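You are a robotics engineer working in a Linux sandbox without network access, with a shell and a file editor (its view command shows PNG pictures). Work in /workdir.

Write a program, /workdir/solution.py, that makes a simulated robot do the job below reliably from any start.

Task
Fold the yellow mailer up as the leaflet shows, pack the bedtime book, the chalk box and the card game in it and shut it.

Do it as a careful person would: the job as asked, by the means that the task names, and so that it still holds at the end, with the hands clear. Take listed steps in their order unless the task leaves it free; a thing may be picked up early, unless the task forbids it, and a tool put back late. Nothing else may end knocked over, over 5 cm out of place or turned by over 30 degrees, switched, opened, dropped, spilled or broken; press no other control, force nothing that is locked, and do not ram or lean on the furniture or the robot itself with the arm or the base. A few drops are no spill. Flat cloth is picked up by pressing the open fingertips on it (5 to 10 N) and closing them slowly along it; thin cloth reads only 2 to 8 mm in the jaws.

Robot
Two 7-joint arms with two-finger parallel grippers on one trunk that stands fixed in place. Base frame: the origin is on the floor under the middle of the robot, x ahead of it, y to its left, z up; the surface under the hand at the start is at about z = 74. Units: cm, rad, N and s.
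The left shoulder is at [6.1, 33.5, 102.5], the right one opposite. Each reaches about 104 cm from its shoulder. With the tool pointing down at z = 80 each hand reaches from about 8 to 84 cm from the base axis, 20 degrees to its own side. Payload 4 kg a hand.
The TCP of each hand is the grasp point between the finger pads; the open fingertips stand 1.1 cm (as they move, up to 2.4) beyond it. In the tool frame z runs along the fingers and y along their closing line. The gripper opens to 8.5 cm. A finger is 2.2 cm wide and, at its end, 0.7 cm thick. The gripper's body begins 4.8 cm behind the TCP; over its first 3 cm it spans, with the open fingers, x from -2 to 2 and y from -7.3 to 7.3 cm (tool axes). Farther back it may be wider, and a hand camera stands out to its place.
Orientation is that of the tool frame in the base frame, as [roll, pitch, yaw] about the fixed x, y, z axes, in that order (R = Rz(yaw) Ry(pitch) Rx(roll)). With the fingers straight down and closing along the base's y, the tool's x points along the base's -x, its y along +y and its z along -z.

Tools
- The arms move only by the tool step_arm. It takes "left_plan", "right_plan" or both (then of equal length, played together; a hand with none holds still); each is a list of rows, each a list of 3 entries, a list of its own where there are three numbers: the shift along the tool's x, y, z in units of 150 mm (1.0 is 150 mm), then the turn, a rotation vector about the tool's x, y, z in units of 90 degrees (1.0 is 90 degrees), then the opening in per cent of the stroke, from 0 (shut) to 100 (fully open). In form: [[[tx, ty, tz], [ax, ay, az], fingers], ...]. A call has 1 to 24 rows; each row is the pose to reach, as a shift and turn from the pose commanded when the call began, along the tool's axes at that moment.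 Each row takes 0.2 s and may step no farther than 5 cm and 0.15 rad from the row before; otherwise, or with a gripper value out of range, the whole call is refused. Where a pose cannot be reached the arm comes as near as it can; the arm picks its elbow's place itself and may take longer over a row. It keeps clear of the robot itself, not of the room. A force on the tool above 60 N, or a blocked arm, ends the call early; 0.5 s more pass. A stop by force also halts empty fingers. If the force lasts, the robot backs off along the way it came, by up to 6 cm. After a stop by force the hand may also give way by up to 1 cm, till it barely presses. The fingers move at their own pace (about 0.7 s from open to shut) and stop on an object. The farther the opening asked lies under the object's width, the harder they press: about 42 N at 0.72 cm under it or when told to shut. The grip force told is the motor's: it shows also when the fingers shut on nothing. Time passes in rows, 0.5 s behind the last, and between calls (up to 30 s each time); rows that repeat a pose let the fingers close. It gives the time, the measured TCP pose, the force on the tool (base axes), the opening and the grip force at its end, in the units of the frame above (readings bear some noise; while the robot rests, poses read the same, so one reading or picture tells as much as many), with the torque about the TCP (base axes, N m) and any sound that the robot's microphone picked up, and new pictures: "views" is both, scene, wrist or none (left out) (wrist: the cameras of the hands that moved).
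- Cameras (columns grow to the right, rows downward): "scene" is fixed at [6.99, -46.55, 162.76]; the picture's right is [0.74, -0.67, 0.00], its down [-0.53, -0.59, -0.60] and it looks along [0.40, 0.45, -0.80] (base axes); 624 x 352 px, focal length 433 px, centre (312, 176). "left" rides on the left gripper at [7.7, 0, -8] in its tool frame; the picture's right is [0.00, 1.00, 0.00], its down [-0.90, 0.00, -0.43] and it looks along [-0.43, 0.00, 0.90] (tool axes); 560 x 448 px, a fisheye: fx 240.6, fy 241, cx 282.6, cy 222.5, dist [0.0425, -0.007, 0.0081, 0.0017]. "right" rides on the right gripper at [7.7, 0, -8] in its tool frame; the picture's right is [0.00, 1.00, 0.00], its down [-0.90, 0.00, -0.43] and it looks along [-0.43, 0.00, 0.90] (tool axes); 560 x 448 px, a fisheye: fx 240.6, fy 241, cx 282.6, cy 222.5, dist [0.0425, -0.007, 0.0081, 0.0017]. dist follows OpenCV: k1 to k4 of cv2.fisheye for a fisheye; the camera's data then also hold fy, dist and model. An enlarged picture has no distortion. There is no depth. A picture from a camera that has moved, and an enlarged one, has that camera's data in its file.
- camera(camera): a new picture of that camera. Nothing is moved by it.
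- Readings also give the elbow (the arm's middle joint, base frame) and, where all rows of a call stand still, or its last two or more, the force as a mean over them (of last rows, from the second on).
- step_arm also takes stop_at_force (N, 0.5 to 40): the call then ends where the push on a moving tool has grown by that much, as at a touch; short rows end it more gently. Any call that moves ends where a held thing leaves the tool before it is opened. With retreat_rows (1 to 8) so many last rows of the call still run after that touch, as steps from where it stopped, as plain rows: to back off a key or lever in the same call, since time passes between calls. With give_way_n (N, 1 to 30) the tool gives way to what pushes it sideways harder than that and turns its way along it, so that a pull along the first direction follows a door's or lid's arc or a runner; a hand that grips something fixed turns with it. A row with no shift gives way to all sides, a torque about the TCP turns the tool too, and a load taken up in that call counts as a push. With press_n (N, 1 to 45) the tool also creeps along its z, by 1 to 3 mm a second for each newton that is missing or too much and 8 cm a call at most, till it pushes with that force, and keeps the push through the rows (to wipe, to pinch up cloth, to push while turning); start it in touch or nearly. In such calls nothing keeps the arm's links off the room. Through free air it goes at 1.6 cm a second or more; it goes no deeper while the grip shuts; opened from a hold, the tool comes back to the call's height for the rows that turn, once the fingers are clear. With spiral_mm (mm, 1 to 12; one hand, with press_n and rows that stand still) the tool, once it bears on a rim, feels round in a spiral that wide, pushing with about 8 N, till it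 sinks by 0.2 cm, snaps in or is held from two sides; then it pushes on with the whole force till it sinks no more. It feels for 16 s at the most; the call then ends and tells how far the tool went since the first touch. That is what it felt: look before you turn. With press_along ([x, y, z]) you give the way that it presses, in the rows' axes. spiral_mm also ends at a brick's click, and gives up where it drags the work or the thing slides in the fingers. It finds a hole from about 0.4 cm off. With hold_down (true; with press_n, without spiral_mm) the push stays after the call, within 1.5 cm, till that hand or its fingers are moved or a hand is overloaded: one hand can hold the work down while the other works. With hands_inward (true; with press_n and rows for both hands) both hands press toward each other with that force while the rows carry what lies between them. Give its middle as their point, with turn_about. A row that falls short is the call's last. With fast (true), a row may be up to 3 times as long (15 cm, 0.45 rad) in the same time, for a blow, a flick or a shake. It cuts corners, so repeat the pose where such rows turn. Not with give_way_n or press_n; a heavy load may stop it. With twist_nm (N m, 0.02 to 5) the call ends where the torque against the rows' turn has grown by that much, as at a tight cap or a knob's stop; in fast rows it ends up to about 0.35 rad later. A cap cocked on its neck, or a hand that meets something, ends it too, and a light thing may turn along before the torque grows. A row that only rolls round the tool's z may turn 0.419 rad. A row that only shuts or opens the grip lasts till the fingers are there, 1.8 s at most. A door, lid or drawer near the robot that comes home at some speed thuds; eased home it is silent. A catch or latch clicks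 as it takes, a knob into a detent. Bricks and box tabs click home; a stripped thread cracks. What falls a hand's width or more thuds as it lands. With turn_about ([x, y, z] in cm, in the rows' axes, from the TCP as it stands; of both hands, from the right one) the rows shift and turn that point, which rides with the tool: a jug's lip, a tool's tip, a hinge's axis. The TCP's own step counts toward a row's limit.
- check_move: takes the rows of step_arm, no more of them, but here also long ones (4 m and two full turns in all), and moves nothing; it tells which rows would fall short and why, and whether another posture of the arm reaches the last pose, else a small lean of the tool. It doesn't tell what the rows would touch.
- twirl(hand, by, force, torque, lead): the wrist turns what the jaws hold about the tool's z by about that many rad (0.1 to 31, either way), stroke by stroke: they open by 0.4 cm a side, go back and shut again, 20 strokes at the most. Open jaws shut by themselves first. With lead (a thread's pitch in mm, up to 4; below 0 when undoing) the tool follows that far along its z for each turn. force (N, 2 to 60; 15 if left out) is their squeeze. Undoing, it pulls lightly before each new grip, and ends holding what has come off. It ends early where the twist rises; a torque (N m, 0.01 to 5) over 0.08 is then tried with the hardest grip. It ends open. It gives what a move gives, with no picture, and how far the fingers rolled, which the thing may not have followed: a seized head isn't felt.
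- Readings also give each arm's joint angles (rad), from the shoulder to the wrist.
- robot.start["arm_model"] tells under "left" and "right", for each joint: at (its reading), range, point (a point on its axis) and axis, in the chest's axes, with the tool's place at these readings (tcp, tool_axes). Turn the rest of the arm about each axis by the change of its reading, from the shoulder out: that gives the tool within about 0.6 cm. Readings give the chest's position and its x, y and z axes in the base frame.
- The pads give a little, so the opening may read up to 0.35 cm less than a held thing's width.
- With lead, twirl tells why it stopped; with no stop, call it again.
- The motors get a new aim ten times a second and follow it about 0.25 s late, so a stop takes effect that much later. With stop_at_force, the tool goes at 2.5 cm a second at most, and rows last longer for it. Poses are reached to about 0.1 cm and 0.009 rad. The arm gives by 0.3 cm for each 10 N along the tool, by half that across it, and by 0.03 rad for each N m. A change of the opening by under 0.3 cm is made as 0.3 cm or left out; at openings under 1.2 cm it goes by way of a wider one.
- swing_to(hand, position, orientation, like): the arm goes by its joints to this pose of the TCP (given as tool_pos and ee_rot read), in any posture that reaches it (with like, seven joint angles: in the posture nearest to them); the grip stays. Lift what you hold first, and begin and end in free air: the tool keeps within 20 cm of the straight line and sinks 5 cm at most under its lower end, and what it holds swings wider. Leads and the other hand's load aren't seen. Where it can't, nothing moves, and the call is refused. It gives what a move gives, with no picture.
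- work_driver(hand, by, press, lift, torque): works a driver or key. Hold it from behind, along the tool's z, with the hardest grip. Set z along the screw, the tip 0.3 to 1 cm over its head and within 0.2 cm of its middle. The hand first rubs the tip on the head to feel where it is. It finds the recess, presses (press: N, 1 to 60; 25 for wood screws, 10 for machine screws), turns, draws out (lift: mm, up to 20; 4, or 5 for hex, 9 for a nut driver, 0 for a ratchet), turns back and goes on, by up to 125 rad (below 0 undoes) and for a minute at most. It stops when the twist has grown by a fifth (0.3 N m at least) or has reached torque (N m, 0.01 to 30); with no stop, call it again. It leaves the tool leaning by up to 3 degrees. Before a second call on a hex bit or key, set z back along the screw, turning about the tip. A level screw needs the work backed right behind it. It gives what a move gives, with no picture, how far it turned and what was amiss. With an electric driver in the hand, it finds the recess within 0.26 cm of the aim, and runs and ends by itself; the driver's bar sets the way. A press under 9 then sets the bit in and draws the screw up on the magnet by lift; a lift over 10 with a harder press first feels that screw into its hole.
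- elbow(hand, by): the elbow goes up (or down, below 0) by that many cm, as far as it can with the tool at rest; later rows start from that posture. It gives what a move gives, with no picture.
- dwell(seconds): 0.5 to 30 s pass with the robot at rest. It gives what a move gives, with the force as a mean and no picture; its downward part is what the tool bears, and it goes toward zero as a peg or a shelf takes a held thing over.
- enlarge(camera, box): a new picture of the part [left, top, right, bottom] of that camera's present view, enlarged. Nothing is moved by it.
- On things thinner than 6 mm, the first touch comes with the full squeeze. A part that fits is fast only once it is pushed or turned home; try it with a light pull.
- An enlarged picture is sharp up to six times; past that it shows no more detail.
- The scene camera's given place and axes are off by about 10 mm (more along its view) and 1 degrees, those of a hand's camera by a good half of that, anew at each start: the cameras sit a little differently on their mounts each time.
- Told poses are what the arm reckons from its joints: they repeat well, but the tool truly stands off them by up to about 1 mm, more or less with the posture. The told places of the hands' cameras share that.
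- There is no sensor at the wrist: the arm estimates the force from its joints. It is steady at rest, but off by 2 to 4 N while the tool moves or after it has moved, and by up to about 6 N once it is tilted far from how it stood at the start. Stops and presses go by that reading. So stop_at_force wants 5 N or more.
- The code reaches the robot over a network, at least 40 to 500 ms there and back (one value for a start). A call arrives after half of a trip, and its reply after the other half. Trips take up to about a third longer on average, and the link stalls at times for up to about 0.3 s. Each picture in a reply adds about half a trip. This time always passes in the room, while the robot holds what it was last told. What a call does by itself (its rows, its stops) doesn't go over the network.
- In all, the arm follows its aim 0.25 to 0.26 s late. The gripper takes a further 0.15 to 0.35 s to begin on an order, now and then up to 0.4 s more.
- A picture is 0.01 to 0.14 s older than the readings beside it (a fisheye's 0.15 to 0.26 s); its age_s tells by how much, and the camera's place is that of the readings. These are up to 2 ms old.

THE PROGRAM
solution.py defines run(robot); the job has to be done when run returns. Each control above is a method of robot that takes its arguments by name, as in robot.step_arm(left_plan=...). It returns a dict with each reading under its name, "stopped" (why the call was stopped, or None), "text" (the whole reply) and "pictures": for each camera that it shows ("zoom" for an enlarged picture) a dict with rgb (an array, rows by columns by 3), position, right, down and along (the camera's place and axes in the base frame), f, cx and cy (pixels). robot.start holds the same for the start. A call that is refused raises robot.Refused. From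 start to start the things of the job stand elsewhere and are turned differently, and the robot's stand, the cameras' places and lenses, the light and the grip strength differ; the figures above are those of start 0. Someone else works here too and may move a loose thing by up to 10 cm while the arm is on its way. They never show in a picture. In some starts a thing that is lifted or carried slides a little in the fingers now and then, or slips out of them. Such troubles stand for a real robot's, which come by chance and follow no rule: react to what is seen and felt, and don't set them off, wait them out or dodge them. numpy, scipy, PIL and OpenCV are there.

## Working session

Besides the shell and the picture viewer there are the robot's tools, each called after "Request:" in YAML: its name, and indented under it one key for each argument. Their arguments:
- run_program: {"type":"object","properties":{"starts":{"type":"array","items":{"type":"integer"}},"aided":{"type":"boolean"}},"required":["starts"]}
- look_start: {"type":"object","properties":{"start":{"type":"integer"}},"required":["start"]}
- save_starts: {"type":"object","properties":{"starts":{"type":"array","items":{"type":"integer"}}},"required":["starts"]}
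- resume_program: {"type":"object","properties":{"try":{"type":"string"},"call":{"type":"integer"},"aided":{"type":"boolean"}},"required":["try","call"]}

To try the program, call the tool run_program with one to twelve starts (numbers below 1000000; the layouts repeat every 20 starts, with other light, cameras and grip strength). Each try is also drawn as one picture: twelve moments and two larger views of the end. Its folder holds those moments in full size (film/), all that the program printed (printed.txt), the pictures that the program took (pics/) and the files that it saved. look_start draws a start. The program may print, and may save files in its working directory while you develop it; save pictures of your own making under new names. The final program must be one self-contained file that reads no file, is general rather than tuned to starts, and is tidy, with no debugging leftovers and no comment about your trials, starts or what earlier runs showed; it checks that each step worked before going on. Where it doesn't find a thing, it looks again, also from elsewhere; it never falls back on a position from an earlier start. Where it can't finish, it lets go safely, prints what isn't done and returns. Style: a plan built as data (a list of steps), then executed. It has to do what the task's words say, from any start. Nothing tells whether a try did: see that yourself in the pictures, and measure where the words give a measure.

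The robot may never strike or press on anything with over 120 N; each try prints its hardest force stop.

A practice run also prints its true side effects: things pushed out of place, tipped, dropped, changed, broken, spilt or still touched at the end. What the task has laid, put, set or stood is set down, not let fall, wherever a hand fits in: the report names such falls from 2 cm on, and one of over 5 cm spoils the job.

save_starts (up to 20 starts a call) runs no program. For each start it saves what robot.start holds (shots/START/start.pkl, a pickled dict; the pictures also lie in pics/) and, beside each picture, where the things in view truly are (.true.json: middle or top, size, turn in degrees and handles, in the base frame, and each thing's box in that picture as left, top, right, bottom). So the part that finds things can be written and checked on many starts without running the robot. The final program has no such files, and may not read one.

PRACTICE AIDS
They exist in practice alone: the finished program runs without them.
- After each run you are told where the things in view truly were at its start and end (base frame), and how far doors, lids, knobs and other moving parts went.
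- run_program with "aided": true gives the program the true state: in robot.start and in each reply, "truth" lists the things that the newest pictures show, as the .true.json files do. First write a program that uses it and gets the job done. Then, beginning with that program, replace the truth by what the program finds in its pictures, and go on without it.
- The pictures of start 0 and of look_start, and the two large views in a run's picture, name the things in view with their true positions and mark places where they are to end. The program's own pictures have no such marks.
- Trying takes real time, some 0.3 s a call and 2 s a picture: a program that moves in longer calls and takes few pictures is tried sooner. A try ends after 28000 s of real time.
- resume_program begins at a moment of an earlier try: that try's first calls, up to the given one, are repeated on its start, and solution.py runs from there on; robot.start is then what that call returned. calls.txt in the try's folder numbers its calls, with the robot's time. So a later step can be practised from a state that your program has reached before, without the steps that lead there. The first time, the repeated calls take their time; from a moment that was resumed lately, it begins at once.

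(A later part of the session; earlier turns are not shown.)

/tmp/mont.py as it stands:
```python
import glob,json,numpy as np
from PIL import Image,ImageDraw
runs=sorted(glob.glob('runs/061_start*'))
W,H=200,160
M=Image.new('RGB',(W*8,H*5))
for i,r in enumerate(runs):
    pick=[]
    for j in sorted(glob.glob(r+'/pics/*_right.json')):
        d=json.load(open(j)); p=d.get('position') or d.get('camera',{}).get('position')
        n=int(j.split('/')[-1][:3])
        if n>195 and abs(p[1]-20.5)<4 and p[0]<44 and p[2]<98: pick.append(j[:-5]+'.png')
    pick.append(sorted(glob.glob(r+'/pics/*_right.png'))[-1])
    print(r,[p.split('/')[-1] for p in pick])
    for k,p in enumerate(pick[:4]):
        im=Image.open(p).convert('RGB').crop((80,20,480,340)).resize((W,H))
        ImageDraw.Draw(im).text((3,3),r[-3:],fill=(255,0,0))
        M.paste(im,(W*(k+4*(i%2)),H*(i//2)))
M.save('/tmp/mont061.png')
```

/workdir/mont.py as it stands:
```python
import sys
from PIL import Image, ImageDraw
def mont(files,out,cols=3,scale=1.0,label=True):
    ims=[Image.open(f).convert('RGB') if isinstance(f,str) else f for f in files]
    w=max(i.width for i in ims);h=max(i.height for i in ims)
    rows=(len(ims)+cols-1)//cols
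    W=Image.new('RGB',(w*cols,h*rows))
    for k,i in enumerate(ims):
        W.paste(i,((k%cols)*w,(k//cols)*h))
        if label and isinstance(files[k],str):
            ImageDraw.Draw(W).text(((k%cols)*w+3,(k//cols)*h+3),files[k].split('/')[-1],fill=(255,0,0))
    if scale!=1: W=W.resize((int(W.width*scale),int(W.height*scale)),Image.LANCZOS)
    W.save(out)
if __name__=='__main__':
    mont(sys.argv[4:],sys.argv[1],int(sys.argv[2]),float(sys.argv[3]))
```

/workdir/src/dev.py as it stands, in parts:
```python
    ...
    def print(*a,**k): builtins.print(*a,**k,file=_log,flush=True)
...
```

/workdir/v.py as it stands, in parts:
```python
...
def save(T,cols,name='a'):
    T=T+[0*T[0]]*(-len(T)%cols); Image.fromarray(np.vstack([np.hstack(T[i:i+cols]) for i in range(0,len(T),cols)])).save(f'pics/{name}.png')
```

View /tmp/mont061.png

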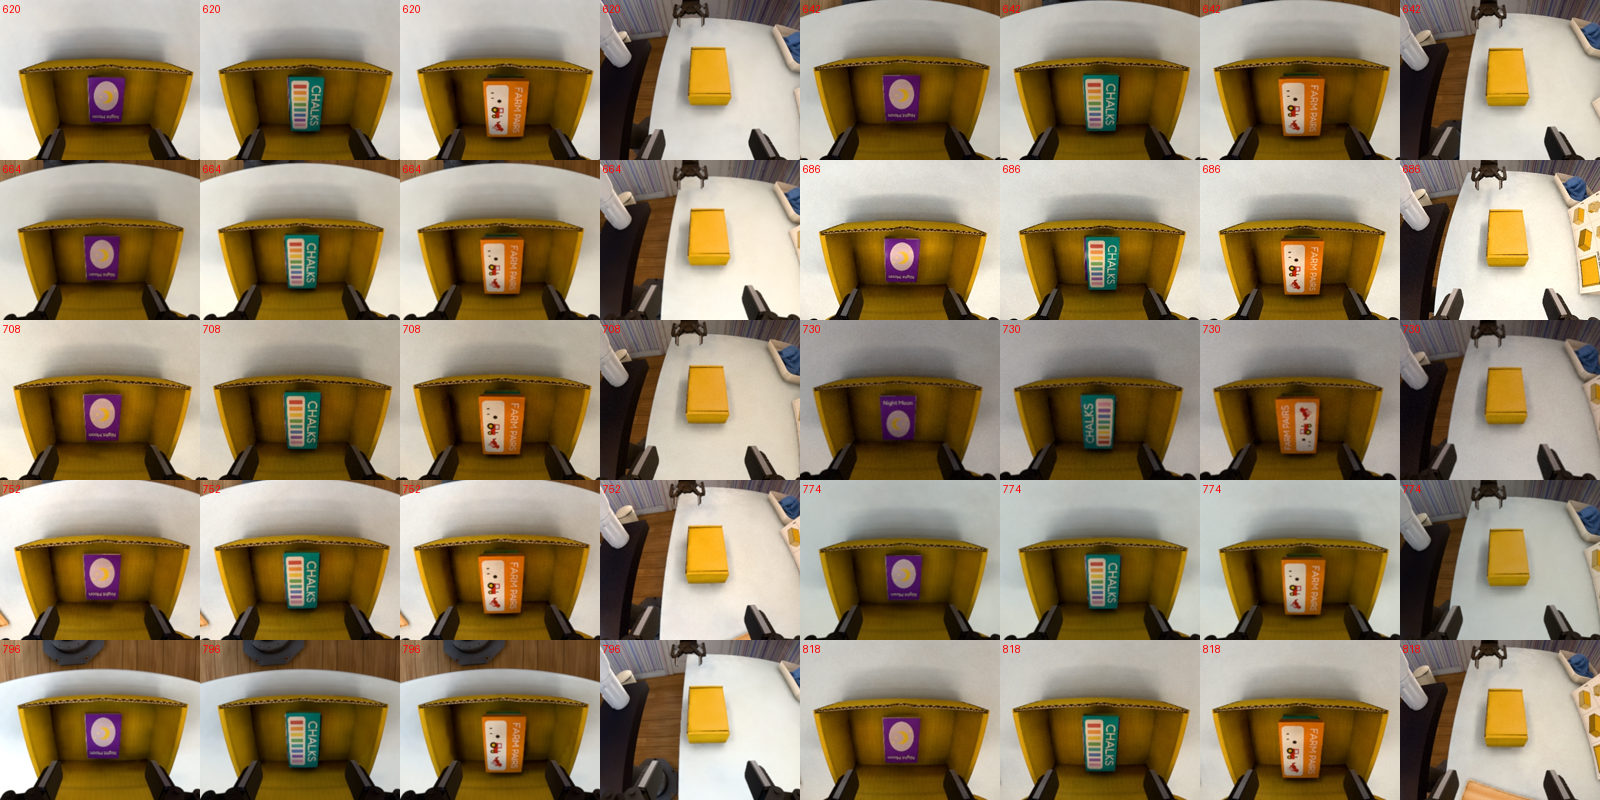

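Request:
run_program:
  starts: [841,863,885,907,929,951,973,995,1017,1039]

```text
start 841: the program ran to its end; ended at 655 s after 291 calls; force stops 0; side effects: none; picture: runs/062_start841/film.png
truly, at the start (base frame, cm): yellow mailer middle [44.3, 11.9, 74.1], turned -118.0 degrees; bedtime book middle [53.2, -39.5, 75.3], turned 109.0 degrees; yellow mailer inside top [44.6, 11.7, 74.3], turned -118.0 degrees; chalk box middle [50.3, -31.2, 75.3], turned 19.0 degrees; card game middle [47.4, -22.9, 75.3], turned 19.0 degrees; gift tray middle [50.3, -31.2, 74.5], turned 19.0 degrees; yellow mailer right outer wall middle [37.8, 0.1, 74.1], turned to 0.0 degrees (shut 90.0, open 0.0); yellow mailer right wall top middle [35.9, -3.4, 74.1], turned to 0.0 degrees (shut 90.0, open 0.0); yellow mailer right front ear middle [29.9, 5.8, 74.1], turned to -0.0 degrees (shut 90.0, open 0.0); yellow mailer right inner wall middle [34.1, -6.9, 74.1], turned to 0.0 degrees (shut 90.0, open 0.0); yellow mailer right back ear middle [46.9, -3.5, 74.1], turned to 0.0 degrees (shut 90.0, open 0.0); yellow mailer front wall middle [35.7, 16.6, 74.1], turned to 0.0 degrees (shut 90.0, open 0.0); yellow mailer back wall middle [52.9, 7.2, 74.1], turned to -0.0 degrees (shut 90.0, open 0.0); yellow mailer right lid wing middle [55.9, -7.4, 74.1], turned to 0.0 degrees (shut 90.0, open 0.0); yellow mailer left front ear middle [41.6, 27.3, 74.1], turned to -0.0 degrees (shut 90.0, open 0.0); yellow mailer left outer wall middle [50.7, 23.8, 74.1], turned to 0.0 degrees (shut 90.0, open 0.0)
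truly, at the end (base frame, cm): yellow mailer left wall top middle [47.0, 30.2, 81.5], turned to 89.2 degrees (shut 90.0, open 0.0); yellow mailer left outer wall middle [47.0, 30.5, 77.8], turned to 89.6 degrees (shut 90.0, open 0.0); yellow mailer left inner wall middle [47.0, 29.8, 77.9], turned to 90.2 degrees (shut 90.0, open 0.0); yellow mailer left lid wing middle [47.1, 29.1, 78.5], turned to 96.0 degrees (shut 90.0, open 0.0); yellow mailer front wall middle [40.8, 20.7, 77.8], turned to 89.3 degrees (shut 90.0, open 0.0); yellow mailer tuck flap middle [41.1, 20.7, 77.7], turned to 88.5 degrees (shut 90.0, open 0.0); yellow mailer lid middle [47.0, 20.7, 81.2], turned to 91.2 degrees (shut 90.0, open 0.0); yellow mailer right wall top middle [47.0, 11.2, 81.5], turned to 86.2 degrees (shut 90.0, open 0.0); yellow mailer back wall middle [53.0, 20.7, 77.8], turned to 91.0 degrees (shut 90.0, open 0.0); yellow mailer right outer wall middle [47.0, 10.8, 77.8], turned to 89.6 degrees (shut 90.0, open 0.0); yellow mailer right lid wing middle [47.1, 12.3, 78.5], turned to 96.9 degrees (shut 90.0, open 0.0); yellow mailer right inner wall middle [47.0, 11.6, 77.9], turned to 93.3 degrees (shut 90.0, open 0.0); gift tray middle [50.3, -31.2, 74.5], turned 19.0 degrees; mailer leaflet middle [86.0, 2.1, 87.3], turned -90.0 degrees
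truly, parts that move: yellow mailer right outer wall turns from 90 (shut) to 0 (open) degrees: 0 at the start, 0 to 90.3 on the way, 89.6 at the end; yellow mailer right wall top turns from 90 (shut) to 0 (open) degrees: 0 at the start, 0 to 99.6 on the way, 86.2 at the end; yellow mailer right front ear turns from 90 (shut) to 0 (open) degrees: -0 at the start, -61.9 to 152.8 on the way, 89.6 at the end; yellow mailer right inner wall turns from 90 (shut) to 0 (open) degrees: 0 at the start, 0 to 107.6 on the way, 93.3 at the end; yellow mailer right back ear turns from 90 (shut) to 0 (open) degrees: 0 at the start, -51.2 to 147 on the way, 89.6 at the end; yellow mailer front wall turns from 90 (shut) to 0 (open) degrees: 0 at the start, 0 to 156.1 on the way, 89.3 at the end; yellow mailer back wall turns from 90 (shut) to 0 (open) degrees: -0 at the start, -0 to 91.4 on the way, 91 at the end; yellow mailer right lid wing turns from 90 (shut) to 0 (open) degrees: 0 at the start, -28.4 to 162.8 on the way, 96.9 at the end
The mailer is folded, packed and shut.

start 863: the program ran to its end; ended at 662 s after 293 calls; force stops 0; side effects: none; picture: runs/062_start863/film.png
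truly, at the start (base frame, cm): yellow mailer middle [44.0, 18.5, 74.1], turned -79.0 degrees; bedtime book middle [42.8, -20.5, 75.3], turned 27.0 degrees; yellow mailer inside top [44.4, 18.6, 74.3], turned -79.0 degrees; chalk box middle [50.6, -16.5, 75.3], turned -63.0 degrees; card game middle [58.5, -12.6, 75.3], turned -63.0 degrees; yellow mailer front wall middle [34.4, 16.7, 74.1], turned to 0.0 degrees (shut 90.0, open 0.0); gift tray middle [50.6, -16.5, 74.5], turned -63.0 degrees; yellow mailer back wall middle [53.7, 20.4, 74.1], turned to -0.0 degrees (shut 90.0, open 0.0); yellow mailer right outer wall middle [46.6, 5.3, 74.1], turned to 0.0 degrees (shut 90.0, open 0.0); yellow mailer right inner wall middle [48.0, -2.5, 74.1], turned to 0.0 degrees (shut 90.0, open 0.0); yellow mailer left outer wall middle [41.5, 31.8, 74.1], turned to 0.0 degrees (shut 90.0, open 0.0); yellow mailer right front ear middle [36.8, 4.7, 74.1], turned to -0.0 degrees (shut 90.0, open 0.0); yellow mailer left front ear middle [32.2, 28.8, 74.1], turned to -0.0 degrees (shut 90.0, open 0.0); yellow mailer right back ear middle [55.8, 8.3, 74.1], turned to 0.0 degrees (shut 90.0, open 0.0); yellow mailer right wall top middle [47.3, 1.4, 74.1], turned to 0.0 degrees (shut 90.0, open 0.0); yellow mailer left back ear middle [51.2, 32.4, 74.1], turned to 0.0 degrees (shut 90.0, open 0.0)
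truly, at the end (base frame, cm): yellow mailer left wall top middle [46.9, 30.0, 81.5], turned to 86.6 degrees (shut 90.0, open 0.0); yellow mailer left outer wall middle [46.9, 30.3, 77.8], turned to 89.6 degrees (shut 90.0, open 0.0); yellow mailer left inner wall middle [46.9, 29.6, 77.9], turned to 92.9 degrees (shut 90.0, open 0.0); yellow mailer left lid wing middle [47.0, 28.8, 78.5], turned to 96.7 degrees (shut 90.0, open 0.0); yellow mailer front wall middle [40.7, 20.5, 77.8], turned to 89.3 degrees (shut 90.0, open 0.0); yellow mailer tuck flap middle [41.0, 20.5, 77.7], turned to 88.5 degrees (shut 90.0, open 0.0); yellow mailer lid middle [46.9, 20.5, 81.2], turned to 91.2 degrees (shut 90.0, open 0.0); yellow mailer right wall top middle [46.9, 10.9, 81.4], turned to 93.4 degrees (shut 90.0, open 0.0); yellow mailer back wall middle [53.0, 20.5, 77.8], turned to 91.0 degrees (shut 90.0, open 0.0); yellow mailer right outer wall middle [46.9, 10.6, 77.8], turned to 89.6 degrees (shut 90.0, open 0.0); yellow mailer right lid wing middle [47.0, 12.1, 78.5], turned to 95.9 degrees (shut 90.0, open 0.0); yellow mailer right inner wall middle [46.9, 11.3, 77.8], turned to 86.0 degrees (shut 90.0, open 0.0); gift tray middle [50.6, -16.5, 74.5], turned -63.0 degrees
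truly, parts that move: yellow mailer front wall turns from 90 (shut) to 0 (open) degrees: 0 at the start, 0 to 156.9 on the way, 89.3 at the end; yellow mailer back wall turns from 90 (shut) to 0 (open) degrees: -0 at the start, -0 to 91.1 on the way, 91 at the end; yellow mailer right outer wall turns from 90 (shut) to 0 (open) degrees: 0 at the start, 0 to 90.4 on the way, 89.6 at the end; yellow mailer right inner wall turns from 90 (shut) to 0 (open) degrees: 0 at the start, 0 to 109.3 on the way, 86 at the end; yellow mailer left outer wall turns from 90 (shut) to 0 (open) degrees: 0 at the start, -4.1 to 90.3 on the way, 89.6 at the end; yellow mailer right front ear turns from 90 (shut) to 0 (open) degrees: -0 at the start, -64.4 to 155.9 on the way, 89.6 at the end; yellow mailer left front ear turns from 90 (shut) to 0 (open) degrees: -0 at the start, -64.4 to 155.4 on the way, 89.6 at the end; yellow mailer right back ear turns from 90 (shut) to 0 (open) degrees: 0 at the start, -51.6 to 144.2 on the way, 89.6 at the end
The mailer is folded, packed and shut.

start 885: the program ran to its end; ended at 667 s after 293 calls; force stops 0; side effects: none; picture: runs/062_start885/film.png
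truly, at the start (base frame, cm): yellow mailer middle [50.9, 21.0, 74.1], turned -55.0 degrees; bedtime book middle [57.5, -12.5, 75.3], turned -10.0 degrees; yellow mailer inside top [51.2, 21.2, 74.3], turned -55.0 degrees; chalk box middle [66.1, -14.1, 75.3], turned -100.0 degrees; card game middle [74.8, -15.7, 75.3], turned -100.0 degrees; yellow mailer front wall middle [42.9, 15.4, 74.1], turned to 0.0 degrees (shut 90.0, open 0.0); yellow mailer back wall middle [58.9, 26.6, 74.1], turned to -0.0 degrees (shut 90.0, open 0.0); yellow mailer left outer wall middle [43.1, 32.0, 74.1], turned to 0.0 degrees (shut 90.0, open 0.0); yellow mailer left front ear middle [35.9, 25.5, 74.1], turned to -0.0 degrees (shut 90.0, open 0.0); yellow mailer left back ear middle [51.7, 36.6, 74.1], turned to 0.0 degrees (shut 90.0, open 0.0); yellow mailer left wall top middle [40.8, 35.3, 74.1], turned to 0.0 degrees (shut 90.0, open 0.0); yellow mailer right outer wall middle [58.6, 9.9, 74.1], turned to 0.0 degrees (shut 90.0, open 0.0); yellow mailer right front ear middle [50.0, 5.4, 74.1], turned to -0.0 degrees (shut 90.0, open 0.0); yellow mailer right back ear middle [65.8, 16.5, 74.1], turned to 0.0 degrees (shut 90.0, open 0.0); yellow mailer left inner wall middle [38.5, 38.5, 74.1], turned to 0.0 degrees (shut 90.0, open 0.0); yellow mailer right wall top middle [60.9, 6.7, 74.1], turned to 0.0 degrees (shut 90.0, open 0.0)
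truly, at the end (base frame, cm): yellow mailer left wall top middle [47.1, 29.9, 81.4], turned to 91.6 degrees (shut 90.0, open 0.0); yellow mailer left outer wall middle [47.1, 30.2, 77.8], turned to 89.6 degrees (shut 90.0, open 0.0); yellow mailer left inner wall middle [47.1, 29.5, 77.8], turned to 87.8 degrees (shut 90.0, open 0.0); yellow mailer left lid wing middle [47.2, 28.7, 78.5], turned to 96.1 degrees (shut 90.0, open 0.0); yellow mailer front wall middle [40.9, 20.3, 77.8], turned to 89.3 degrees (shut 90.0, open 0.0); yellow mailer tuck flap middle [41.2, 20.3, 77.7], turned to 88.5 degrees (shut 90.0, open 0.0); yellow mailer lid middle [47.2, 20.3, 81.2], turned to 91.2 degrees (shut 90.0, open 0.0); yellow mailer right wall top middle [47.2, 10.8, 81.5], turned to 86.5 degrees (shut 90.0, open 0.0); yellow mailer back wall middle [53.2, 20.4, 77.8], turned to 91.0 degrees (shut 90.0, open 0.0); yellow mailer right outer wall middle [47.2, 10.5, 77.8], turned to 89.6 degrees (shut 90.0, open 0.0); yellow mailer right lid wing middle [47.3, 11.8, 78.5], turned to 92.6 degrees (shut 90.0, open 0.0); yellow mailer right inner wall middle [47.2, 11.2, 77.9], turned to 92.9 degrees (shut 90.0, open 0.0); gift tray middle [66.1, -14.1, 74.5], turned -100.0 degrees
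truly, parts that move: yellow mailer front wall turns from 90 (shut) to 0 (open) degrees: 0 at the start, 0 to 155.9 on the way, 89.3 at the end; yellow mailer back wall turns from 90 (shut) to 0 (open) degrees: -0 at the start, -0.3 to 91.3 on the way, 91 at the end; yellow mailer left outer wall turns from 90 (shut) to 0 (open) degrees: 0 at the start, -11.9 to 90.3 on the way, 89.6 at the end; yellow mailer left front ear turns from 90 (shut) to 0 (open) degrees: -0 at the start, -61 to 154.8 on the way, 89.6 at the end; yellow mailer left back ear turns from 90 (shut) to 0 (open) degrees: 0 at the start, -38.2 to 143.9 on the way, 89.6 at the end; yellow mailer left wall top turns from 90 (shut) to 0 (open) degrees: 0 at the start, -0.6 to 99.5 on the way, 91.6 at the end; yellow mailer right outer wall turns from 90 (shut) to 0 (open) degrees: 0 at the start, 0 to 90.4 on the way, 89.6 at the end; yellow mailer right front ear turns from 90 (shut) to 0 (open) degrees: -0 at the start, -61 to 156 on the way, 89.6 at the end
The mailer is folded, packed and shut.

start 907: the program ran to its end; ended at 704 s after 313 calls; force stops 0; side effects: none; picture: runs/062_start907/film.png
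truly, at the start (base frame, cm): yellow mailer middle [52.5, 11.3, 74.1], turned -85.0 degrees; bedtime book middle [60.5, -25.4, 75.3], turned -1.0 degrees; yellow mailer inside top [52.9, 11.3, 74.3], turned -85.0 degrees; chalk box middle [69.3, -25.5, 75.3], turned -91.0 degrees; card game middle [78.1, -25.6, 75.3], turned -91.0 degrees; gift tray middle [69.3, -25.5, 74.5], turned -91.0 degrees; yellow mailer right inner wall middle [54.4, -10.0, 74.1], turned to 0.0 degrees (shut 90.0, open 0.0); yellow mailer right wall top middle [54.1, -6.1, 74.1], turned to 0.0 degrees (shut 90.0, open 0.0); yellow mailer front wall middle [42.7, 10.4, 74.1], turned to 0.0 degrees (shut 90.0, open 0.0); yellow mailer left front ear middle [41.7, 22.6, 74.1], turned to -0.0 degrees (shut 90.0, open 0.0); yellow mailer right outer wall middle [53.7, -2.2, 74.1], turned to 0.0 degrees (shut 90.0, open 0.0); yellow mailer left outer wall middle [51.2, 24.7, 74.1], turned to 0.0 degrees (shut 90.0, open 0.0); yellow mailer left wall top middle [50.9, 28.7, 74.1], turned to 0.0 degrees (shut 90.0, open 0.0); yellow mailer right front ear middle [44.0, -1.8, 74.1], turned to -0.0 degrees (shut 90.0, open 0.0); yellow mailer right back ear middle [63.2, 0.0, 74.1], turned to 0.0 degrees (shut 90.0, open 0.0); yellow mailer left inner wall middle [50.5, 32.6, 74.1], turned to 0.0 degrees (shut 90.0, open 0.0)
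truly, at the end (base frame, cm): yellow mailer left wall top middle [47.5, 29.9, 81.5], turned to 86.9 degrees (shut 90.0, open 0.0); yellow mailer left outer wall middle [47.5, 30.3, 77.8], turned to 89.6 degrees (shut 90.0, open 0.0); yellow mailer left inner wall middle [47.5, 29.6, 77.9], turned to 92.6 degrees (shut 90.0, open 0.0); yellow mailer left lid wing middle [47.6, 28.8, 78.5], turned to 95.9 degrees (shut 90.0, open 0.0); yellow mailer front wall middle [41.3, 20.4, 77.8], turned to 89.3 degrees (shut 90.0, open 0.0); yellow mailer tuck flap middle [41.6, 20.4, 77.7], turned to 88.5 degrees (shut 90.0, open 0.0); yellow mailer lid middle [47.5, 20.4, 81.2], turned to 91.2 degrees (shut 90.0, open 0.0); yellow mailer right wall top middle [47.5, 10.9, 81.5], turned to 88.0 degrees (shut 90.0, open 0.0); yellow mailer back wall middle [53.6, 20.4, 77.8], turned to 91.0 degrees (shut 90.0, open 0.0); yellow mailer right outer wall middle [47.5, 10.6, 77.8], turned to 89.6 degrees (shut 90.0, open 0.0); yellow mailer right lid wing middle [47.6, 12.1, 78.5], turned to 97.0 degrees (shut 90.0, open 0.0); yellow mailer right inner wall middle [47.5, 11.3, 77.9], turned to 91.4 degrees (shut 90.0, open 0.0); gift tray middle [69.3, -25.5, 74.5], turned -91.0 degrees
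truly, parts that move: yellow mailer right inner wall turns from 90 (shut) to 0 (open) degrees: 0 at the start, 0 to 109.2 on the way, 91.4 at the end; yellow mailer right wall top turns from 90 (shut) to 0 (open) degrees: 0 at the start, 0 to 99.7 on the way, 88 at the end; yellow mailer front wall turns from 90 (shut) to 0 (open) degrees: 0 at the start, 0 to 157.4 on the way, 89.3 at the end; yellow mailer left front ear turns from 90 (shut) to 0 (open) degrees: -0 at the start, -65.8 to 153.1 on the way, 89.6 at the end; yellow mailer right outer wall turns from 90 (shut) to 0 (open) degrees: 0 at the start, 0 to 90.3 on the way, 89.6 at the end; yellow mailer left outer wall turns from 90 (shut) to 0 (open) degrees: 0 at the start, -11.9 to 90.3 on the way, 89.6 at the end; yellow mailer left wall top turns from 90 (shut) to 0 (open) degrees: 0 at the start, -0.6 to 99.6 on the way, 86.9 at the end; yellow mailer right front ear turns from 90 (shut) to 0 (open) degrees: -0 at the start, -65.8 to 153.7 on the way, 89.5 at the end
pack the card game: stopped in row 16 (right hand): the held thing left the tool; the commanded pose is now the measured one
The mailer is folded, packed and shut.

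start 929: the program ran to its end; ended at 724 s after 291 calls; force stops 0; side effects: none; picture: runs/062_start929/film.png
truly, at the start (base frame, cm): yellow mailer middle [47.4, 17.8, 74.1], turned -91.0 degrees; bedtime book middle [53.2, -14.7, 75.3], turned -48.0 degrees; yellow mailer inside top [47.8, 17.8, 74.3], turned -91.0 degrees; chalk box middle [59.1, -21.3, 75.3], turned -138.0 degrees; card game middle [65.0, -27.8, 75.3], turned -138.0 degrees; yellow mailer back wall middle [57.2, 17.7, 74.1], turned to -0.0 degrees (shut 90.0, open 0.0); yellow mailer left back ear middle [57.2, 30.0, 74.1], turned to 0.0 degrees (shut 90.0, open 0.0); yellow mailer left outer wall middle [47.5, 31.3, 74.1], turned to 0.0 degrees (shut 90.0, open 0.0); yellow mailer front wall middle [37.6, 17.9, 74.1], turned to 0.0 degrees (shut 90.0, open 0.0); yellow mailer right back ear middle [56.9, 5.5, 74.1], turned to 0.0 degrees (shut 90.0, open 0.0); yellow mailer right outer wall middle [47.3, 4.3, 74.1], turned to 0.0 degrees (shut 90.0, open 0.0); yellow mailer lid middle [66.8, 17.6, 74.1], turned to -0.0 degrees (shut 90.0, open 0.0); yellow mailer left wall top middle [47.6, 35.3, 74.1], turned to 0.0 degrees (shut 90.0, open 0.0); yellow mailer left front ear middle [37.8, 30.2, 74.1], turned to -0.0 degrees (shut 90.0, open 0.0); yellow mailer right front ear middle [37.6, 5.7, 74.1], turned to -0.0 degrees (shut 90.0, open 0.0); yellow mailer left lid wing middle [66.9, 29.1, 74.1], turned to 0.0 degrees (shut 90.0, open 0.0)
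truly, at the end (base frame, cm): yellow mailer left wall top middle [47.1, 30.2, 81.5], turned to 89.7 degrees (shut 90.0, open 0.0); yellow mailer left outer wall middle [47.1, 30.5, 77.8], turned to 89.6 degrees (shut 90.0, open 0.0); yellow mailer left inner wall middle [47.1, 29.8, 77.9], turned to 89.7 degrees (shut 90.0, open 0.0); yellow mailer left lid wing middle [47.2, 29.2, 78.5], turned to 94.7 degrees (shut 90.0, open 0.0); yellow mailer front wall middle [41.0, 20.6, 77.8], turned to 89.3 degrees (shut 90.0, open 0.0); yellow mailer tuck flap middle [41.3, 20.6, 77.7], turned to 88.5 degrees (shut 90.0, open 0.0); yellow mailer lid middle [47.2, 20.7, 81.2], turned to 91.2 degrees (shut 90.0, open 0.0); yellow mailer right wall top middle [47.3, 11.2, 81.5], turned to 87.7 degrees (shut 90.0, open 0.0); yellow mailer back wall middle [53.3, 20.8, 77.8], turned to 91.0 degrees (shut 90.0, open 0.0); yellow mailer right outer wall middle [47.3, 10.8, 77.8], turned to 89.6 degrees (shut 90.0, open 0.0); yellow mailer right lid wing middle [47.4, 12.3, 78.5], turned to 96.1 degrees (shut 90.0, open 0.0); yellow mailer right inner wall middle [47.3, 11.6, 77.9], turned to 91.7 degrees (shut 90.0, open 0.0); gift tray middle [59.1, -21.3, 74.5], turned -138.0 degrees
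truly, parts that move: yellow mailer back wall turns from 90 (shut) to 0 (open) degrees: -0 at the start, -0.2 to 91.1 on the way, 91 at the end; yellow mailer left back ear turns from 90 (shut) to 0 (open) degrees: 0 at the start, -38.4 to 146.1 on the way, 89.6 at the end; yellow mailer left outer wall turns from 90 (shut) to 0 (open) degrees: 0 at the start, -7 to 90.3 on the way, 89.6 at the end; yellow mailer front wall turns from 90 (shut) to 0 (open) degrees: 0 at the start, 0 to 156.7 on the way, 89.3 at the end; yellow mailer right back ear turns from 90 (shut) to 0 (open) degrees: 0 at the start, -53.3 to 145.5 on the way, 89.6 at the end; yellow mailer right outer wall turns from 90 (shut) to 0 (open) degrees: 0 at the start, 0 to 90.4 on the way, 89.6 at the end; yellow mailer lid turns from 90 (shut) to 0 (open) degrees: -0 at the start, -14.2 to 91.2 on the way, 91.2 at the end; yellow mailer left wall top turns from 90 (shut) to 0 (open) degrees: 0 at the start, -0.6 to 99.3 on the way, 89.7 at the end
The mailer is folded, packed and shut.

start 951: the program ran to its end; ended at 631 s after 291 calls; force stops 0; side effects: none; picture: runs/062_start951/film.png
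truly, at the start (base frame, cm): yellow mailer middle [51.1, 26.1, 74.1], turned -133.0 degrees; bedtime book middle [65.0, -14.9, 75.3], turned 169.0 degrees; yellow mailer inside top [51.4, 25.9, 74.3], turned -133.0 degrees; chalk box middle [56.4, -13.2, 75.3], turned 79.0 degrees; card game middle [47.8, -11.5, 75.3], turned 79.0 degrees; gift tray middle [56.4, -13.2, 74.5], turned 79.0 degrees; yellow mailer back wall middle [58.3, 19.5, 74.1], turned to -0.0 degrees (shut 90.0, open 0.0); yellow mailer right outer wall middle [42.0, 16.2, 74.1], turned to 0.0 degrees (shut 90.0, open 0.0); yellow mailer right lid wing middle [57.6, 4.5, 74.1], turned to 0.0 degrees (shut 90.0, open 0.0); yellow mailer right back ear middle [49.9, 10.6, 74.1], turned to 0.0 degrees (shut 90.0, open 0.0); yellow mailer front wall middle [44.0, 32.8, 74.1], turned to 0.0 degrees (shut 90.0, open 0.0); yellow mailer right wall top middle [39.2, 13.3, 74.1], turned to 0.0 degrees (shut 90.0, open 0.0); yellow mailer right front ear middle [35.7, 23.7, 74.1], turned to -0.0 degrees (shut 90.0, open 0.0); yellow mailer left outer wall middle [60.3, 36.0, 74.1], turned to 0.0 degrees (shut 90.0, open 0.0); yellow mailer right inner wall middle [36.6, 10.4, 74.1], turned to 0.0 degrees (shut 90.0, open 0.0); yellow mailer left back ear middle [66.6, 28.6, 74.1], turned to 0.0 degrees (shut 90.0, open 0.0)
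truly, at the end (base frame, cm): yellow mailer left wall top middle [47.4, 29.8, 81.5], turned to 86.8 degrees (shut 90.0, open 0.0); yellow mailer left outer wall middle [47.4, 30.2, 77.8], turned to 89.6 degrees (shut 90.0, open 0.0); yellow mailer left inner wall middle [47.4, 29.4, 77.9], turned to 92.7 degrees (shut 90.0, open 0.0); yellow mailer left lid wing middle [47.5, 28.8, 78.5], turned to 95.1 degrees (shut 90.0, open 0.0); yellow mailer front wall middle [41.2, 20.4, 77.8], turned to 89.3 degrees (shut 90.0, open 0.0); yellow mailer tuck flap middle [41.5, 20.4, 77.7], turned to 88.5 degrees (shut 90.0, open 0.0); yellow mailer lid middle [47.4, 20.3, 81.2], turned to 91.2 degrees (shut 90.0, open 0.0); yellow mailer right wall top middle [47.3, 10.8, 81.5], turned to 87.4 degrees (shut 90.0, open 0.0); yellow mailer back wall middle [53.4, 20.3, 77.8], turned to 91.0 degrees (shut 90.0, open 0.0); yellow mailer right outer wall middle [47.3, 10.5, 77.8], turned to 89.6 degrees (shut 90.0, open 0.0); yellow mailer right lid wing middle [47.4, 11.9, 78.5], turned to 96.1 degrees (shut 90.0, open 0.0); yellow mailer right inner wall middle [47.3, 11.2, 77.9], turned to 92.0 degrees (shut 90.0, open 0.0); gift tray middle [56.4, -13.2, 74.5], turned 79.0 degrees
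truly, parts that move: yellow mailer back wall turns from 90 (shut) to 0 (open) degrees: -0 at the start, -0.3 to 91.1 on the way, 91 at the end; yellow mailer right outer wall turns from 90 (shut) to 0 (open) degrees: 0 at the start, 0 to 90.4 on the way, 89.6 at the end; yellow mailer right lid wing turns from 90 (shut) to 0 (open) degrees: 0 at the start, -28 to 162.3 on the way, 96.1 at the end; yellow mailer right back ear turns from 90 (shut) to 0 (open) degrees: 0 at the start, -52.9 to 146.3 on the way, 89.6 at the end; yellow mailer front wall turns from 90 (shut) to 0 (open) degrees: 0 at the start, 0 to 155.7 on the way, 89.3 at the end; yellow mailer right wall top turns from 90 (shut) to 0 (open) degrees: 0 at the start, 0 to 99.5 on the way, 87.4 at the end; yellow mailer right front ear turns from 90 (shut) to 0 (open) degrees: -0 at the start, -60.4 to 156.3 on the way, 89.6 at the end; yellow mailer left outer wall turns from 90 (shut) to 0 (open) degrees: 0 at the start, -9.2 to 90.3 on the way, 89.6 at the end
The mailer is folded, packed and shut.

start 973: the program ran to its end; ended at 663 s after 293 calls; force stops 0; side effects: none; picture: runs/062_start973/film.png
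truly, at the start (base frame, cm): yellow mailer middle [41.3, 15.1, 74.1], turned -125.0 degrees; bedtime book middle [31.9, -20.4, 75.3], turned -62.0 degrees; yellow mailer inside top [41.7, 14.9, 74.3], turned -125.0 degrees; chalk box middle [36.0, -28.2, 75.3], turned -152.0 degrees; card game middle [40.1, -36.0, 75.3], turned -152.0 degrees; yellow mailer left back ear middle [56.3, 19.7, 74.1], turned to 0.0 degrees (shut 90.0, open 0.0); yellow mailer back wall middle [49.4, 9.5, 74.1], turned to -0.0 degrees (shut 90.0, open 0.0); yellow mailer left outer wall middle [49.0, 26.2, 74.1], turned to 0.0 degrees (shut 90.0, open 0.0); yellow mailer left lid wing middle [63.8, 13.5, 74.1], turned to 0.0 degrees (shut 90.0, open 0.0); gift tray middle [36.0, -28.2, 74.5], turned -152.0 degrees; yellow mailer lid middle [57.3, 4.1, 74.1], turned to -0.0 degrees (shut 90.0, open 0.0); yellow mailer left wall top middle [51.3, 29.5, 74.1], turned to 0.0 degrees (shut 90.0, open 0.0); yellow mailer left inner wall middle [53.5, 32.7, 74.1], turned to 0.0 degrees (shut 90.0, open 0.0); yellow mailer right back ear middle [42.3, -0.5, 74.1], turned to 0.0 degrees (shut 90.0, open 0.0); yellow mailer left front ear middle [40.4, 30.7, 74.1], turned to -0.0 degrees (shut 90.0, open 0.0); yellow mailer front wall middle [33.3, 20.7, 74.1], turned to 0.0 degrees (shut 90.0, open 0.0)
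truly, at the end (base frame, cm): yellow mailer left wall top middle [47.1, 29.7, 81.5], turned to 88.5 degrees (shut 90.0, open 0.0); yellow mailer left outer wall middle [47.1, 30.1, 77.8], turned to 89.6 degrees (shut 90.0, open 0.0); yellow mailer left inner wall middle [47.1, 29.4, 77.9], turned to 90.9 degrees (shut 90.0, open 0.0); yellow mailer left lid wing middle [47.2, 28.6, 78.5], turned to 95.8 degrees (shut 90.0, open 0.0); yellow mailer front wall middle [41.0, 20.1, 77.8], turned to 89.4 degrees (shut 90.0, open 0.0); yellow mailer tuck flap middle [41.3, 20.1, 77.7], turned to 88.4 degrees (shut 90.0, open 0.0); yellow mailer lid middle [47.2, 20.2, 81.2], turned to 91.2 degrees (shut 90.0, open 0.0); yellow mailer right wall top middle [47.3, 10.7, 81.5], turned to 89.3 degrees (shut 90.0, open 0.0); yellow mailer back wall middle [53.3, 20.3, 77.8], turned to 91.0 degrees (shut 90.0, open 0.0); yellow mailer right outer wall middle [47.3, 10.4, 77.8], turned to 89.6 degrees (shut 90.0, open 0.0); yellow mailer right lid wing middle [47.5, 11.8, 78.5], turned to 96.2 degrees (shut 90.0, open 0.0); yellow mailer right inner wall middle [47.3, 11.1, 77.9], turned to 90.2 degrees (shut 90.0, open 0.0); gift tray middle [36.0, -28.2, 74.5], turned -152.0 degrees
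truly, parts that move: yellow mailer left back ear turns from 90 (shut) to 0 (open) degrees: 0 at the start, -41.7 to 144.6 on the way, 89.6 at the end; yellow mailer back wall turns from 90 (shut) to 0 (open) degrees: -0 at the start, -0 to 91.1 on the way, 91 at the end; yellow mailer left outer wall turns from 90 (shut) to 0 (open) degrees: 0 at the start, -5 to 90.3 on the way, 89.6 at the end; yellow mailer left lid wing turns from 90 (shut) to 0 (open) degrees: 0 at the start, 0 to 161.4 on the way, 95.8 at the end; yellow mailer lid turns from 90 (shut) to 0 (open) degrees: -0 at the start, -13.3 to 91.3 on the way, 91.2 at the end; yellow mailer left wall top turns from 90 (shut) to 0 (open) degrees: 0 at the start, -0.6 to 99.5 on the way, 88.5 at the end; yellow mailer left inner wall turns from 90 (shut) to 0 (open) degrees: 0 at the start, 0 to 107.7 on the way, 90.9 at the end; yellow mailer right back ear turns from 90 (shut) to 0 (open) degrees: 0 at the start, -51.8 to 143.9 on the way, 89.6 at the end
The mailer is folded, packed and shut.

start 995: the program ran to its end; ended at 653 s after 291 calls; force stops 0; side effects: none; picture: runs/062_start995/film.png
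truly, at the start (base frame, cm): yellow mailer middle [39.4, 11.7, 74.1], turned -80.0 degrees; bedtime book middle [57.4, -15.2, 75.3], turned -134.0 degrees; yellow mailer inside top [39.8, 11.8, 74.3], turned -80.0 degrees; chalk box middle [51.3, -21.5, 75.3], turned 136.0 degrees; card game middle [45.2, -27.9, 75.3], turned 136.0 degrees; yellow mailer back wall middle [49.1, 13.5, 74.1], turned to -0.0 degrees (shut 90.0, open 0.0); gift tray middle [51.3, -21.5, 74.5], turned 136.0 degrees; yellow mailer right back ear middle [51.1, 1.4, 74.1], turned to 0.0 degrees (shut 90.0, open 0.0); yellow mailer right outer wall middle [41.9, -1.5, 74.1], turned to 0.0 degrees (shut 90.0, open 0.0); yellow mailer left back ear middle [46.7, 25.5, 74.1], turned to 0.0 degrees (shut 90.0, open 0.0); yellow mailer lid middle [58.5, 15.2, 74.1], turned to -0.0 degrees (shut 90.0, open 0.0); yellow mailer front wall middle [29.8, 10.0, 74.1], turned to 0.0 degrees (shut 90.0, open 0.0); yellow mailer left outer wall middle [37.0, 25.0, 74.1], turned to 0.0 degrees (shut 90.0, open 0.0); yellow mailer right wall top middle [42.6, -5.5, 74.1], turned to 0.0 degrees (shut 90.0, open 0.0); yellow mailer right lid wing middle [60.6, 4.0, 74.1], turned to 0.0 degrees (shut 90.0, open 0.0); yellow mailer right front ear middle [32.1, -2.1, 74.1], turned to -0.0 degrees (shut 90.0, open 0.0)
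truly, at the end (base frame, cm): yellow mailer left wall top middle [47.1, 30.2, 81.5], turned to 89.0 degrees (shut 90.0, open 0.0); yellow mailer left outer wall middle [47.1, 30.5, 77.8], turned to 89.6 degrees (shut 90.0, open 0.0); yellow mailer left inner wall middle [47.1, 29.8, 77.9], turned to 90.4 degrees (shut 90.0, open 0.0); yellow mailer left lid wing middle [47.3, 29.1, 78.5], turned to 96.2 degrees (shut 90.0, open 0.0); yellow mailer front wall middle [41.0, 20.7, 77.8], turned to 89.3 degrees (shut 90.0, open 0.0); yellow mailer tuck flap middle [41.3, 20.7, 77.7], turned to 88.5 degrees (shut 90.0, open 0.0); yellow mailer lid middle [47.2, 20.7, 81.2], turned to 91.2 degrees (shut 90.0, open 0.0); yellow mailer right wall top middle [47.3, 11.2, 81.4], turned to 90.6 degrees (shut 90.0, open 0.0); yellow mailer back wall middle [53.3, 20.7, 77.8], turned to 91.0 degrees (shut 90.0, open 0.0); yellow mailer right outer wall middle [47.3, 10.8, 77.8], turned to 89.6 degrees (shut 90.0, open 0.0); yellow mailer right lid wing middle [47.4, 12.3, 78.5], turned to 96.7 degrees (shut 90.0, open 0.0); yellow mailer right inner wall middle [47.3, 11.6, 77.8], turned to 88.8 degrees (shut 90.0, open 0.0); gift tray middle [51.3, -21.6, 74.5], turned 136.0 degrees
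truly, parts that move: yellow mailer back wall turns from 90 (shut) to 0 (open) degrees: -0 at the start, -0.4 to 91.1 on the way, 91 at the end; yellow mailer right back ear turns from 90 (shut) to 0 (open) degrees: 0 at the start, -53.3 to 145.8 on the way, 89.6 at the end; yellow mailer right outer wall turns from 90 (shut) to 0 (open) degrees: 0 at the start, 0 to 90.4 on the way, 89.6 at the end; yellow mailer left back ear turns from 90 (shut) to 0 (open) degrees: 0 at the start, -40.7 to 143.5 on the way, 89.6 at the end; yellow mailer lid turns from 90 (shut) to 0 (open) degrees: -0 at the start, -14 to 91.2 on the way, 91.2 at the end; yellow mailer front wall turns from 90 (shut) to 0 (open) degrees: 0 at the start, 0 to 157.5 on the way, 89.3 at the end; yellow mailer left outer wall turns from 90 (shut) to 0 (open) degrees: 0 at the start, -12 to 90.3 on the way, 89.6 at the end; yellow mailer right wall top turns from 90 (shut) to 0 (open) degrees: 0 at the start, 0 to 99.6 on the way, 90.6 at the end
The mailer is folded, packed and shut.

start 1017: the program ran to its end; ended at 738 s after 295 calls; force stops 0; side effects: none; picture: runs/062_start1017/film.png
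truly, at the start (base frame, cm): yellow mailer middle [42.2, 24.0, 74.1], turned -28.0 degrees; bedtime book middle [31.2, -19.7, 75.3], turned 12.0 degrees; yellow mailer inside top [42.4, 24.3, 74.3], turned -28.0 degrees; chalk box middle [39.8, -17.9, 75.3], turned -78.0 degrees; card game middle [48.4, -16.1, 75.3], turned -78.0 degrees; gift tray middle [39.8, -17.9, 74.5], turned -78.0 degrees; yellow mailer right outer wall middle [54.1, 17.7, 74.1], turned to 0.0 degrees (shut 90.0, open 0.0); yellow mailer right wall top middle [57.6, 15.8, 74.1], turned to 0.0 degrees (shut 90.0, open 0.0); yellow mailer right back ear middle [57.5, 26.8, 74.1], turned to 0.0 degrees (shut 90.0, open 0.0); yellow mailer right front ear middle [48.5, 9.7, 74.1], turned to -0.0 degrees (shut 90.0, open 0.0); yellow mailer back wall middle [46.8, 32.7, 74.1], turned to -0.0 degrees (shut 90.0, open 0.0); yellow mailer right inner wall middle [61.1, 14.0, 74.1], turned to 0.0 degrees (shut 90.0, open 0.0); yellow mailer front wall middle [37.6, 15.4, 74.1], turned to 0.0 degrees (shut 90.0, open 0.0); yellow mailer right lid wing middle [61.4, 35.8, 74.1], turned to 0.0 degrees (shut 90.0, open 0.0); yellow mailer lid middle [51.3, 41.2, 74.1], turned to 0.0 degrees (shut 90.0, open 0.0); yellow mailer left outer wall middle [30.3, 30.3, 74.1], turned to -0.0 degrees (shut 90.0, open 0.0)
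truly, at the end (base frame, cm): yellow mailer left wall top middle [47.0, 29.9, 81.5], turned to 85.0 degrees (shut 90.0, open 0.0); yellow mailer left outer wall middle [47.0, 30.2, 77.8], turned to 89.6 degrees (shut 90.0, open 0.0); yellow mailer left inner wall middle [47.0, 29.5, 77.9], turned to 94.4 degrees (shut 90.0, open 0.0); yellow mailer left lid wing middle [47.2, 28.7, 78.5], turned to 97.0 degrees (shut 90.0, open 0.0); yellow mailer front wall middle [40.9, 20.3, 77.8], turned to 89.4 degrees (shut 90.0, open 0.0); yellow mailer tuck flap middle [41.2, 20.3, 77.7], turned to 88.4 degrees (shut 90.0, open 0.0); yellow mailer lid middle [47.1, 20.4, 81.2], turned to 91.2 degrees (shut 90.0, open 0.0); yellow mailer right wall top middle [47.1, 10.8, 81.5], turned to 87.7 degrees (shut 90.0, open 0.0); yellow mailer back wall middle [53.2, 20.4, 77.8], turned to 91.0 degrees (shut 90.0, open 0.0); yellow mailer right outer wall middle [47.1, 10.5, 77.8], turned to 89.6 degrees (shut 90.0, open 0.0); yellow mailer right lid wing middle [47.2, 11.9, 78.5], turned to 94.7 degrees (shut 90.0, open 0.0); yellow mailer right inner wall middle [47.1, 11.2, 77.9], turned to 91.7 degrees (shut 90.0, open 0.0); gift tray middle [39.8, -17.9, 74.5], turned -78.0 degrees
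truly, parts that move: yellow mailer right outer wall turns from 90 (shut) to 0 (open) degrees: 0 at the start, 0 to 90.4 on the way, 89.6 at the end; yellow mailer right wall top turns from 90 (shut) to 0 (open) degrees: 0 at the start, 0 to 99.5 on the way, 87.7 at the end; yellow mailer right back ear turns from 90 (shut) to 0 (open) degrees: 0 at the start, -53.5 to 144.1 on the way, 89.6 at the end; yellow mailer right front ear turns from 90 (shut) to 0 (open) degrees: -0 at the start, -67.7 to 154.2 on the way, 89.6 at the end; yellow mailer back wall turns from 90 (shut) to 0 (open) degrees: -0 at the start, -0 to 91.1 on the way, 91 at the end; yellow mailer right inner wall turns from 90 (shut) to 0 (open) degrees: 0 at the start, 0 to 109.9 on the way, 91.7 at the end; yellow mailer front wall turns from 90 (shut) to 0 (open) degrees: 0 at the start, 0 to 158 on the way, 89.4 at the end; yellow mailer right lid wing turns from 90 (shut) to 0 (open) degrees: 0 at the start, -27.9 to 161 on the way, 94.7 at the end
The mailer is folded, packed and shut.

start 1039: the program ran to its end; ended at 778 s after 291 calls; force stops 0; side effects: none; picture: runs/062_start1039/film.png
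truly, at the start (base frame, cm): yellow mailer middle [45.2, 12.6, 74.1], turned -32.0 degrees; bedtime book middle [56.5, -41.6, 75.3], turned 90.0 degrees; yellow mailer inside top [45.5, 13.0, 74.3], turned -32.0 degrees; chalk box middle [56.6, -32.8, 75.3], turned 0.0 degrees; card game middle [56.6, -24.0, 75.3], turned 0.0 degrees; yellow mailer back wall middle [50.5, 20.9, 74.1], turned to -0.0 degrees (shut 90.0, open 0.0); yellow mailer right back ear middle [60.8, 14.3, 74.1], turned to 0.0 degrees (shut 90.0, open 0.0); yellow mailer right outer wall middle [56.7, 5.5, 74.1], turned to 0.0 degrees (shut 90.0, open 0.0); yellow mailer lid middle [55.6, 29.1, 74.1], turned to 0.0 degrees (shut 90.0, open 0.0); yellow mailer right wall top middle [60.0, 3.3, 74.1], turned to 0.0 degrees (shut 90.0, open 0.0); yellow mailer right lid wing middle [65.3, 23.0, 74.1], turned to 0.0 degrees (shut 90.0, open 0.0); gift tray middle [56.6, -32.8, 74.5], turned 0.0 degrees; yellow mailer front wall middle [40.0, 4.4, 74.1], turned to 0.0 degrees (shut 90.0, open 0.0); yellow mailer left back ear middle [40.0, 27.3, 74.1], turned to 0.0 degrees (shut 90.0, open 0.0); yellow mailer right front ear middle [50.5, -2.1, 74.1], turned to -0.0 degrees (shut 90.0, open 0.0); yellow mailer right inner wall middle [63.4, 1.2, 74.1], turned to 0.0 degrees (shut 90.0, open 0.0)
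truly, at the end (base frame, cm): yellow mailer left wall top middle [47.2, 29.9, 81.5], turned to 88.8 degrees (shut 90.0, open 0.0); yellow mailer left outer wall middle [47.2, 30.3, 77.8], turned to 89.6 degrees (shut 90.0, open 0.0); yellow mailer left inner wall middle [47.2, 29.5, 77.9], turned to 90.6 degrees (shut 90.0, open 0.0); yellow mailer left lid wing middle [47.3, 28.8, 78.5], turned to 97.0 degrees (shut 90.0, open 0.0); yellow mailer front wall middle [41.0, 20.4, 77.8], turned to 89.3 degrees (shut 90.0, open 0.0); yellow mailer tuck flap middle [41.3, 20.4, 77.7], turned to 88.5 degrees (shut 90.0, open 0.0); yellow mailer lid middle [47.3, 20.4, 81.2], turned to 91.2 degrees (shut 90.0, open 0.0); yellow mailer right wall top middle [47.3, 10.9, 81.5], turned to 86.3 degrees (shut 90.0, open 0.0); yellow mailer back wall middle [53.3, 20.4, 77.8], turned to 91.0 degrees (shut 90.0, open 0.0); yellow mailer right outer wall middle [47.3, 10.6, 77.8], turned to 89.6 degrees (shut 90.0, open 0.0); yellow mailer right lid wing middle [47.4, 12.0, 78.5], turned to 95.9 degrees (shut 90.0, open 0.0); yellow mailer right inner wall middle [47.3, 11.3, 77.9], turned to 93.1 degrees (shut 90.0, open 0.0); gift tray middle [56.6, -32.8, 74.5], turned 0.0 degrees
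truly, parts that move: yellow mailer back wall turns from 90 (shut) to 0 (open) degrees: -0 at the start, -0 to 91.1 on the way, 91 at the end; yellow mailer right back ear turns from 90 (shut) to 0 (open) degrees: 0 at the start, -52.3 to 144.3 on the way, 89.5 at the end; yellow mailer right outer wall turns from 90 (shut) to 0 (open) degrees: 0 at the start, 0 to 90.3 on the way, 89.6 at the end; yellow mailer lid turns from 90 (shut) to 0 (open) degrees: 0 at the start, -13.8 to 91.2 on the way, 91.2 at the end; yellow mailer right wall top turns from 90 (shut) to 0 (open) degrees: 0 at the start, 0 to 99.2 on the way, 86.3 at the end; yellow mailer right lid wing turns from 90 (shut) to 0 (open) degrees: 0 at the start, -28.1 to 161 on the way, 95.9 at the end; yellow mailer front wall turns from 90 (shut) to 0 (open) degrees: 0 at the start, 0 to 157.4 on the way, 89.3 at the end; yellow mailer left back ear turns from 90 (shut) to 0 (open) degrees: 0 at the start, -40.4 to 146.7 on the way, 89.6 at the end
The mailer is folded, packed and shut.
```

```bash
cd /workdir && sed -i 's/061/062/g; s/pick\[:4\]/(pick[:2]+pick[-2:])/' /tmp/mont.py && python3 /tmp/mont.py; python3 - <<'E'
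import glob
from PIL import Image,ImageDraw
ps=[p for p in sorted(glob.glob('runs/062_start907/pics/*_right.png')) if 243<int(p.split('/')[-1][:3])<290]
print([p.split('/')[-1] for p in ps])
W,H=320,256
M=Image.new('RGB',(W*5,H*((len(ps)+4)//5)))
for i,p in enumerate(ps):
    im=Image.open(p).convert('RGB').resize((W,H)); ImageDraw.Draw(im).text((3,3),p.split('/')[-1],fill=(255,255,0)); M.paste(im,(W*(i%5),H*(i//5)))
M.save('/tmp/slip907.png')
E
cmp solution.py runs/062_start907/solution.py && cmp solution.py runs/061_start620/solution.py && echo same file
```

```text
runs/062_start1017 ['221_right.png', '246_right.png', '269_right.png', '343_right.png']
runs/062_start1039 ['218_right.png', '240_right.png', '263_right.png', '337_right.png']
runs/062_start841 ['218_right.png', '241_right.png', '263_right.png', '337_right.png']
runs/062_start863 ['218_right.png', '241_right.png', '265_right.png', '339_right.png']
runs/062_start885 ['219_right.png', '242_right.png', '264_right.png', '338_right.png']
runs/062_start907 ['218_right.png', '241_right.png', '263_right.png', '285_right.png', '359_right.png']
runs/062_start929 ['218_right.png', '241_right.png', '264_right.png', '338_right.png']
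runs/062_start951 ['216_right.png', '239_right.png', '261_right.png', '336_right.png']
runs/062_start973 ['217_right.png', '240_right.png', '262_right.png', '338_right.png']
runs/062_start995 ['218_right.png', '240_right.png', '263_right.png', '337_right.png']
['244_right.png', '246_right.png', '249_right.png', '251_right.png', '260_right.png', '263_right.png', '266_right.png', '268_right.png', '270_right.png', '272_right.png', '278_right.png', '285_right.png', '288_right.png']
same file
```

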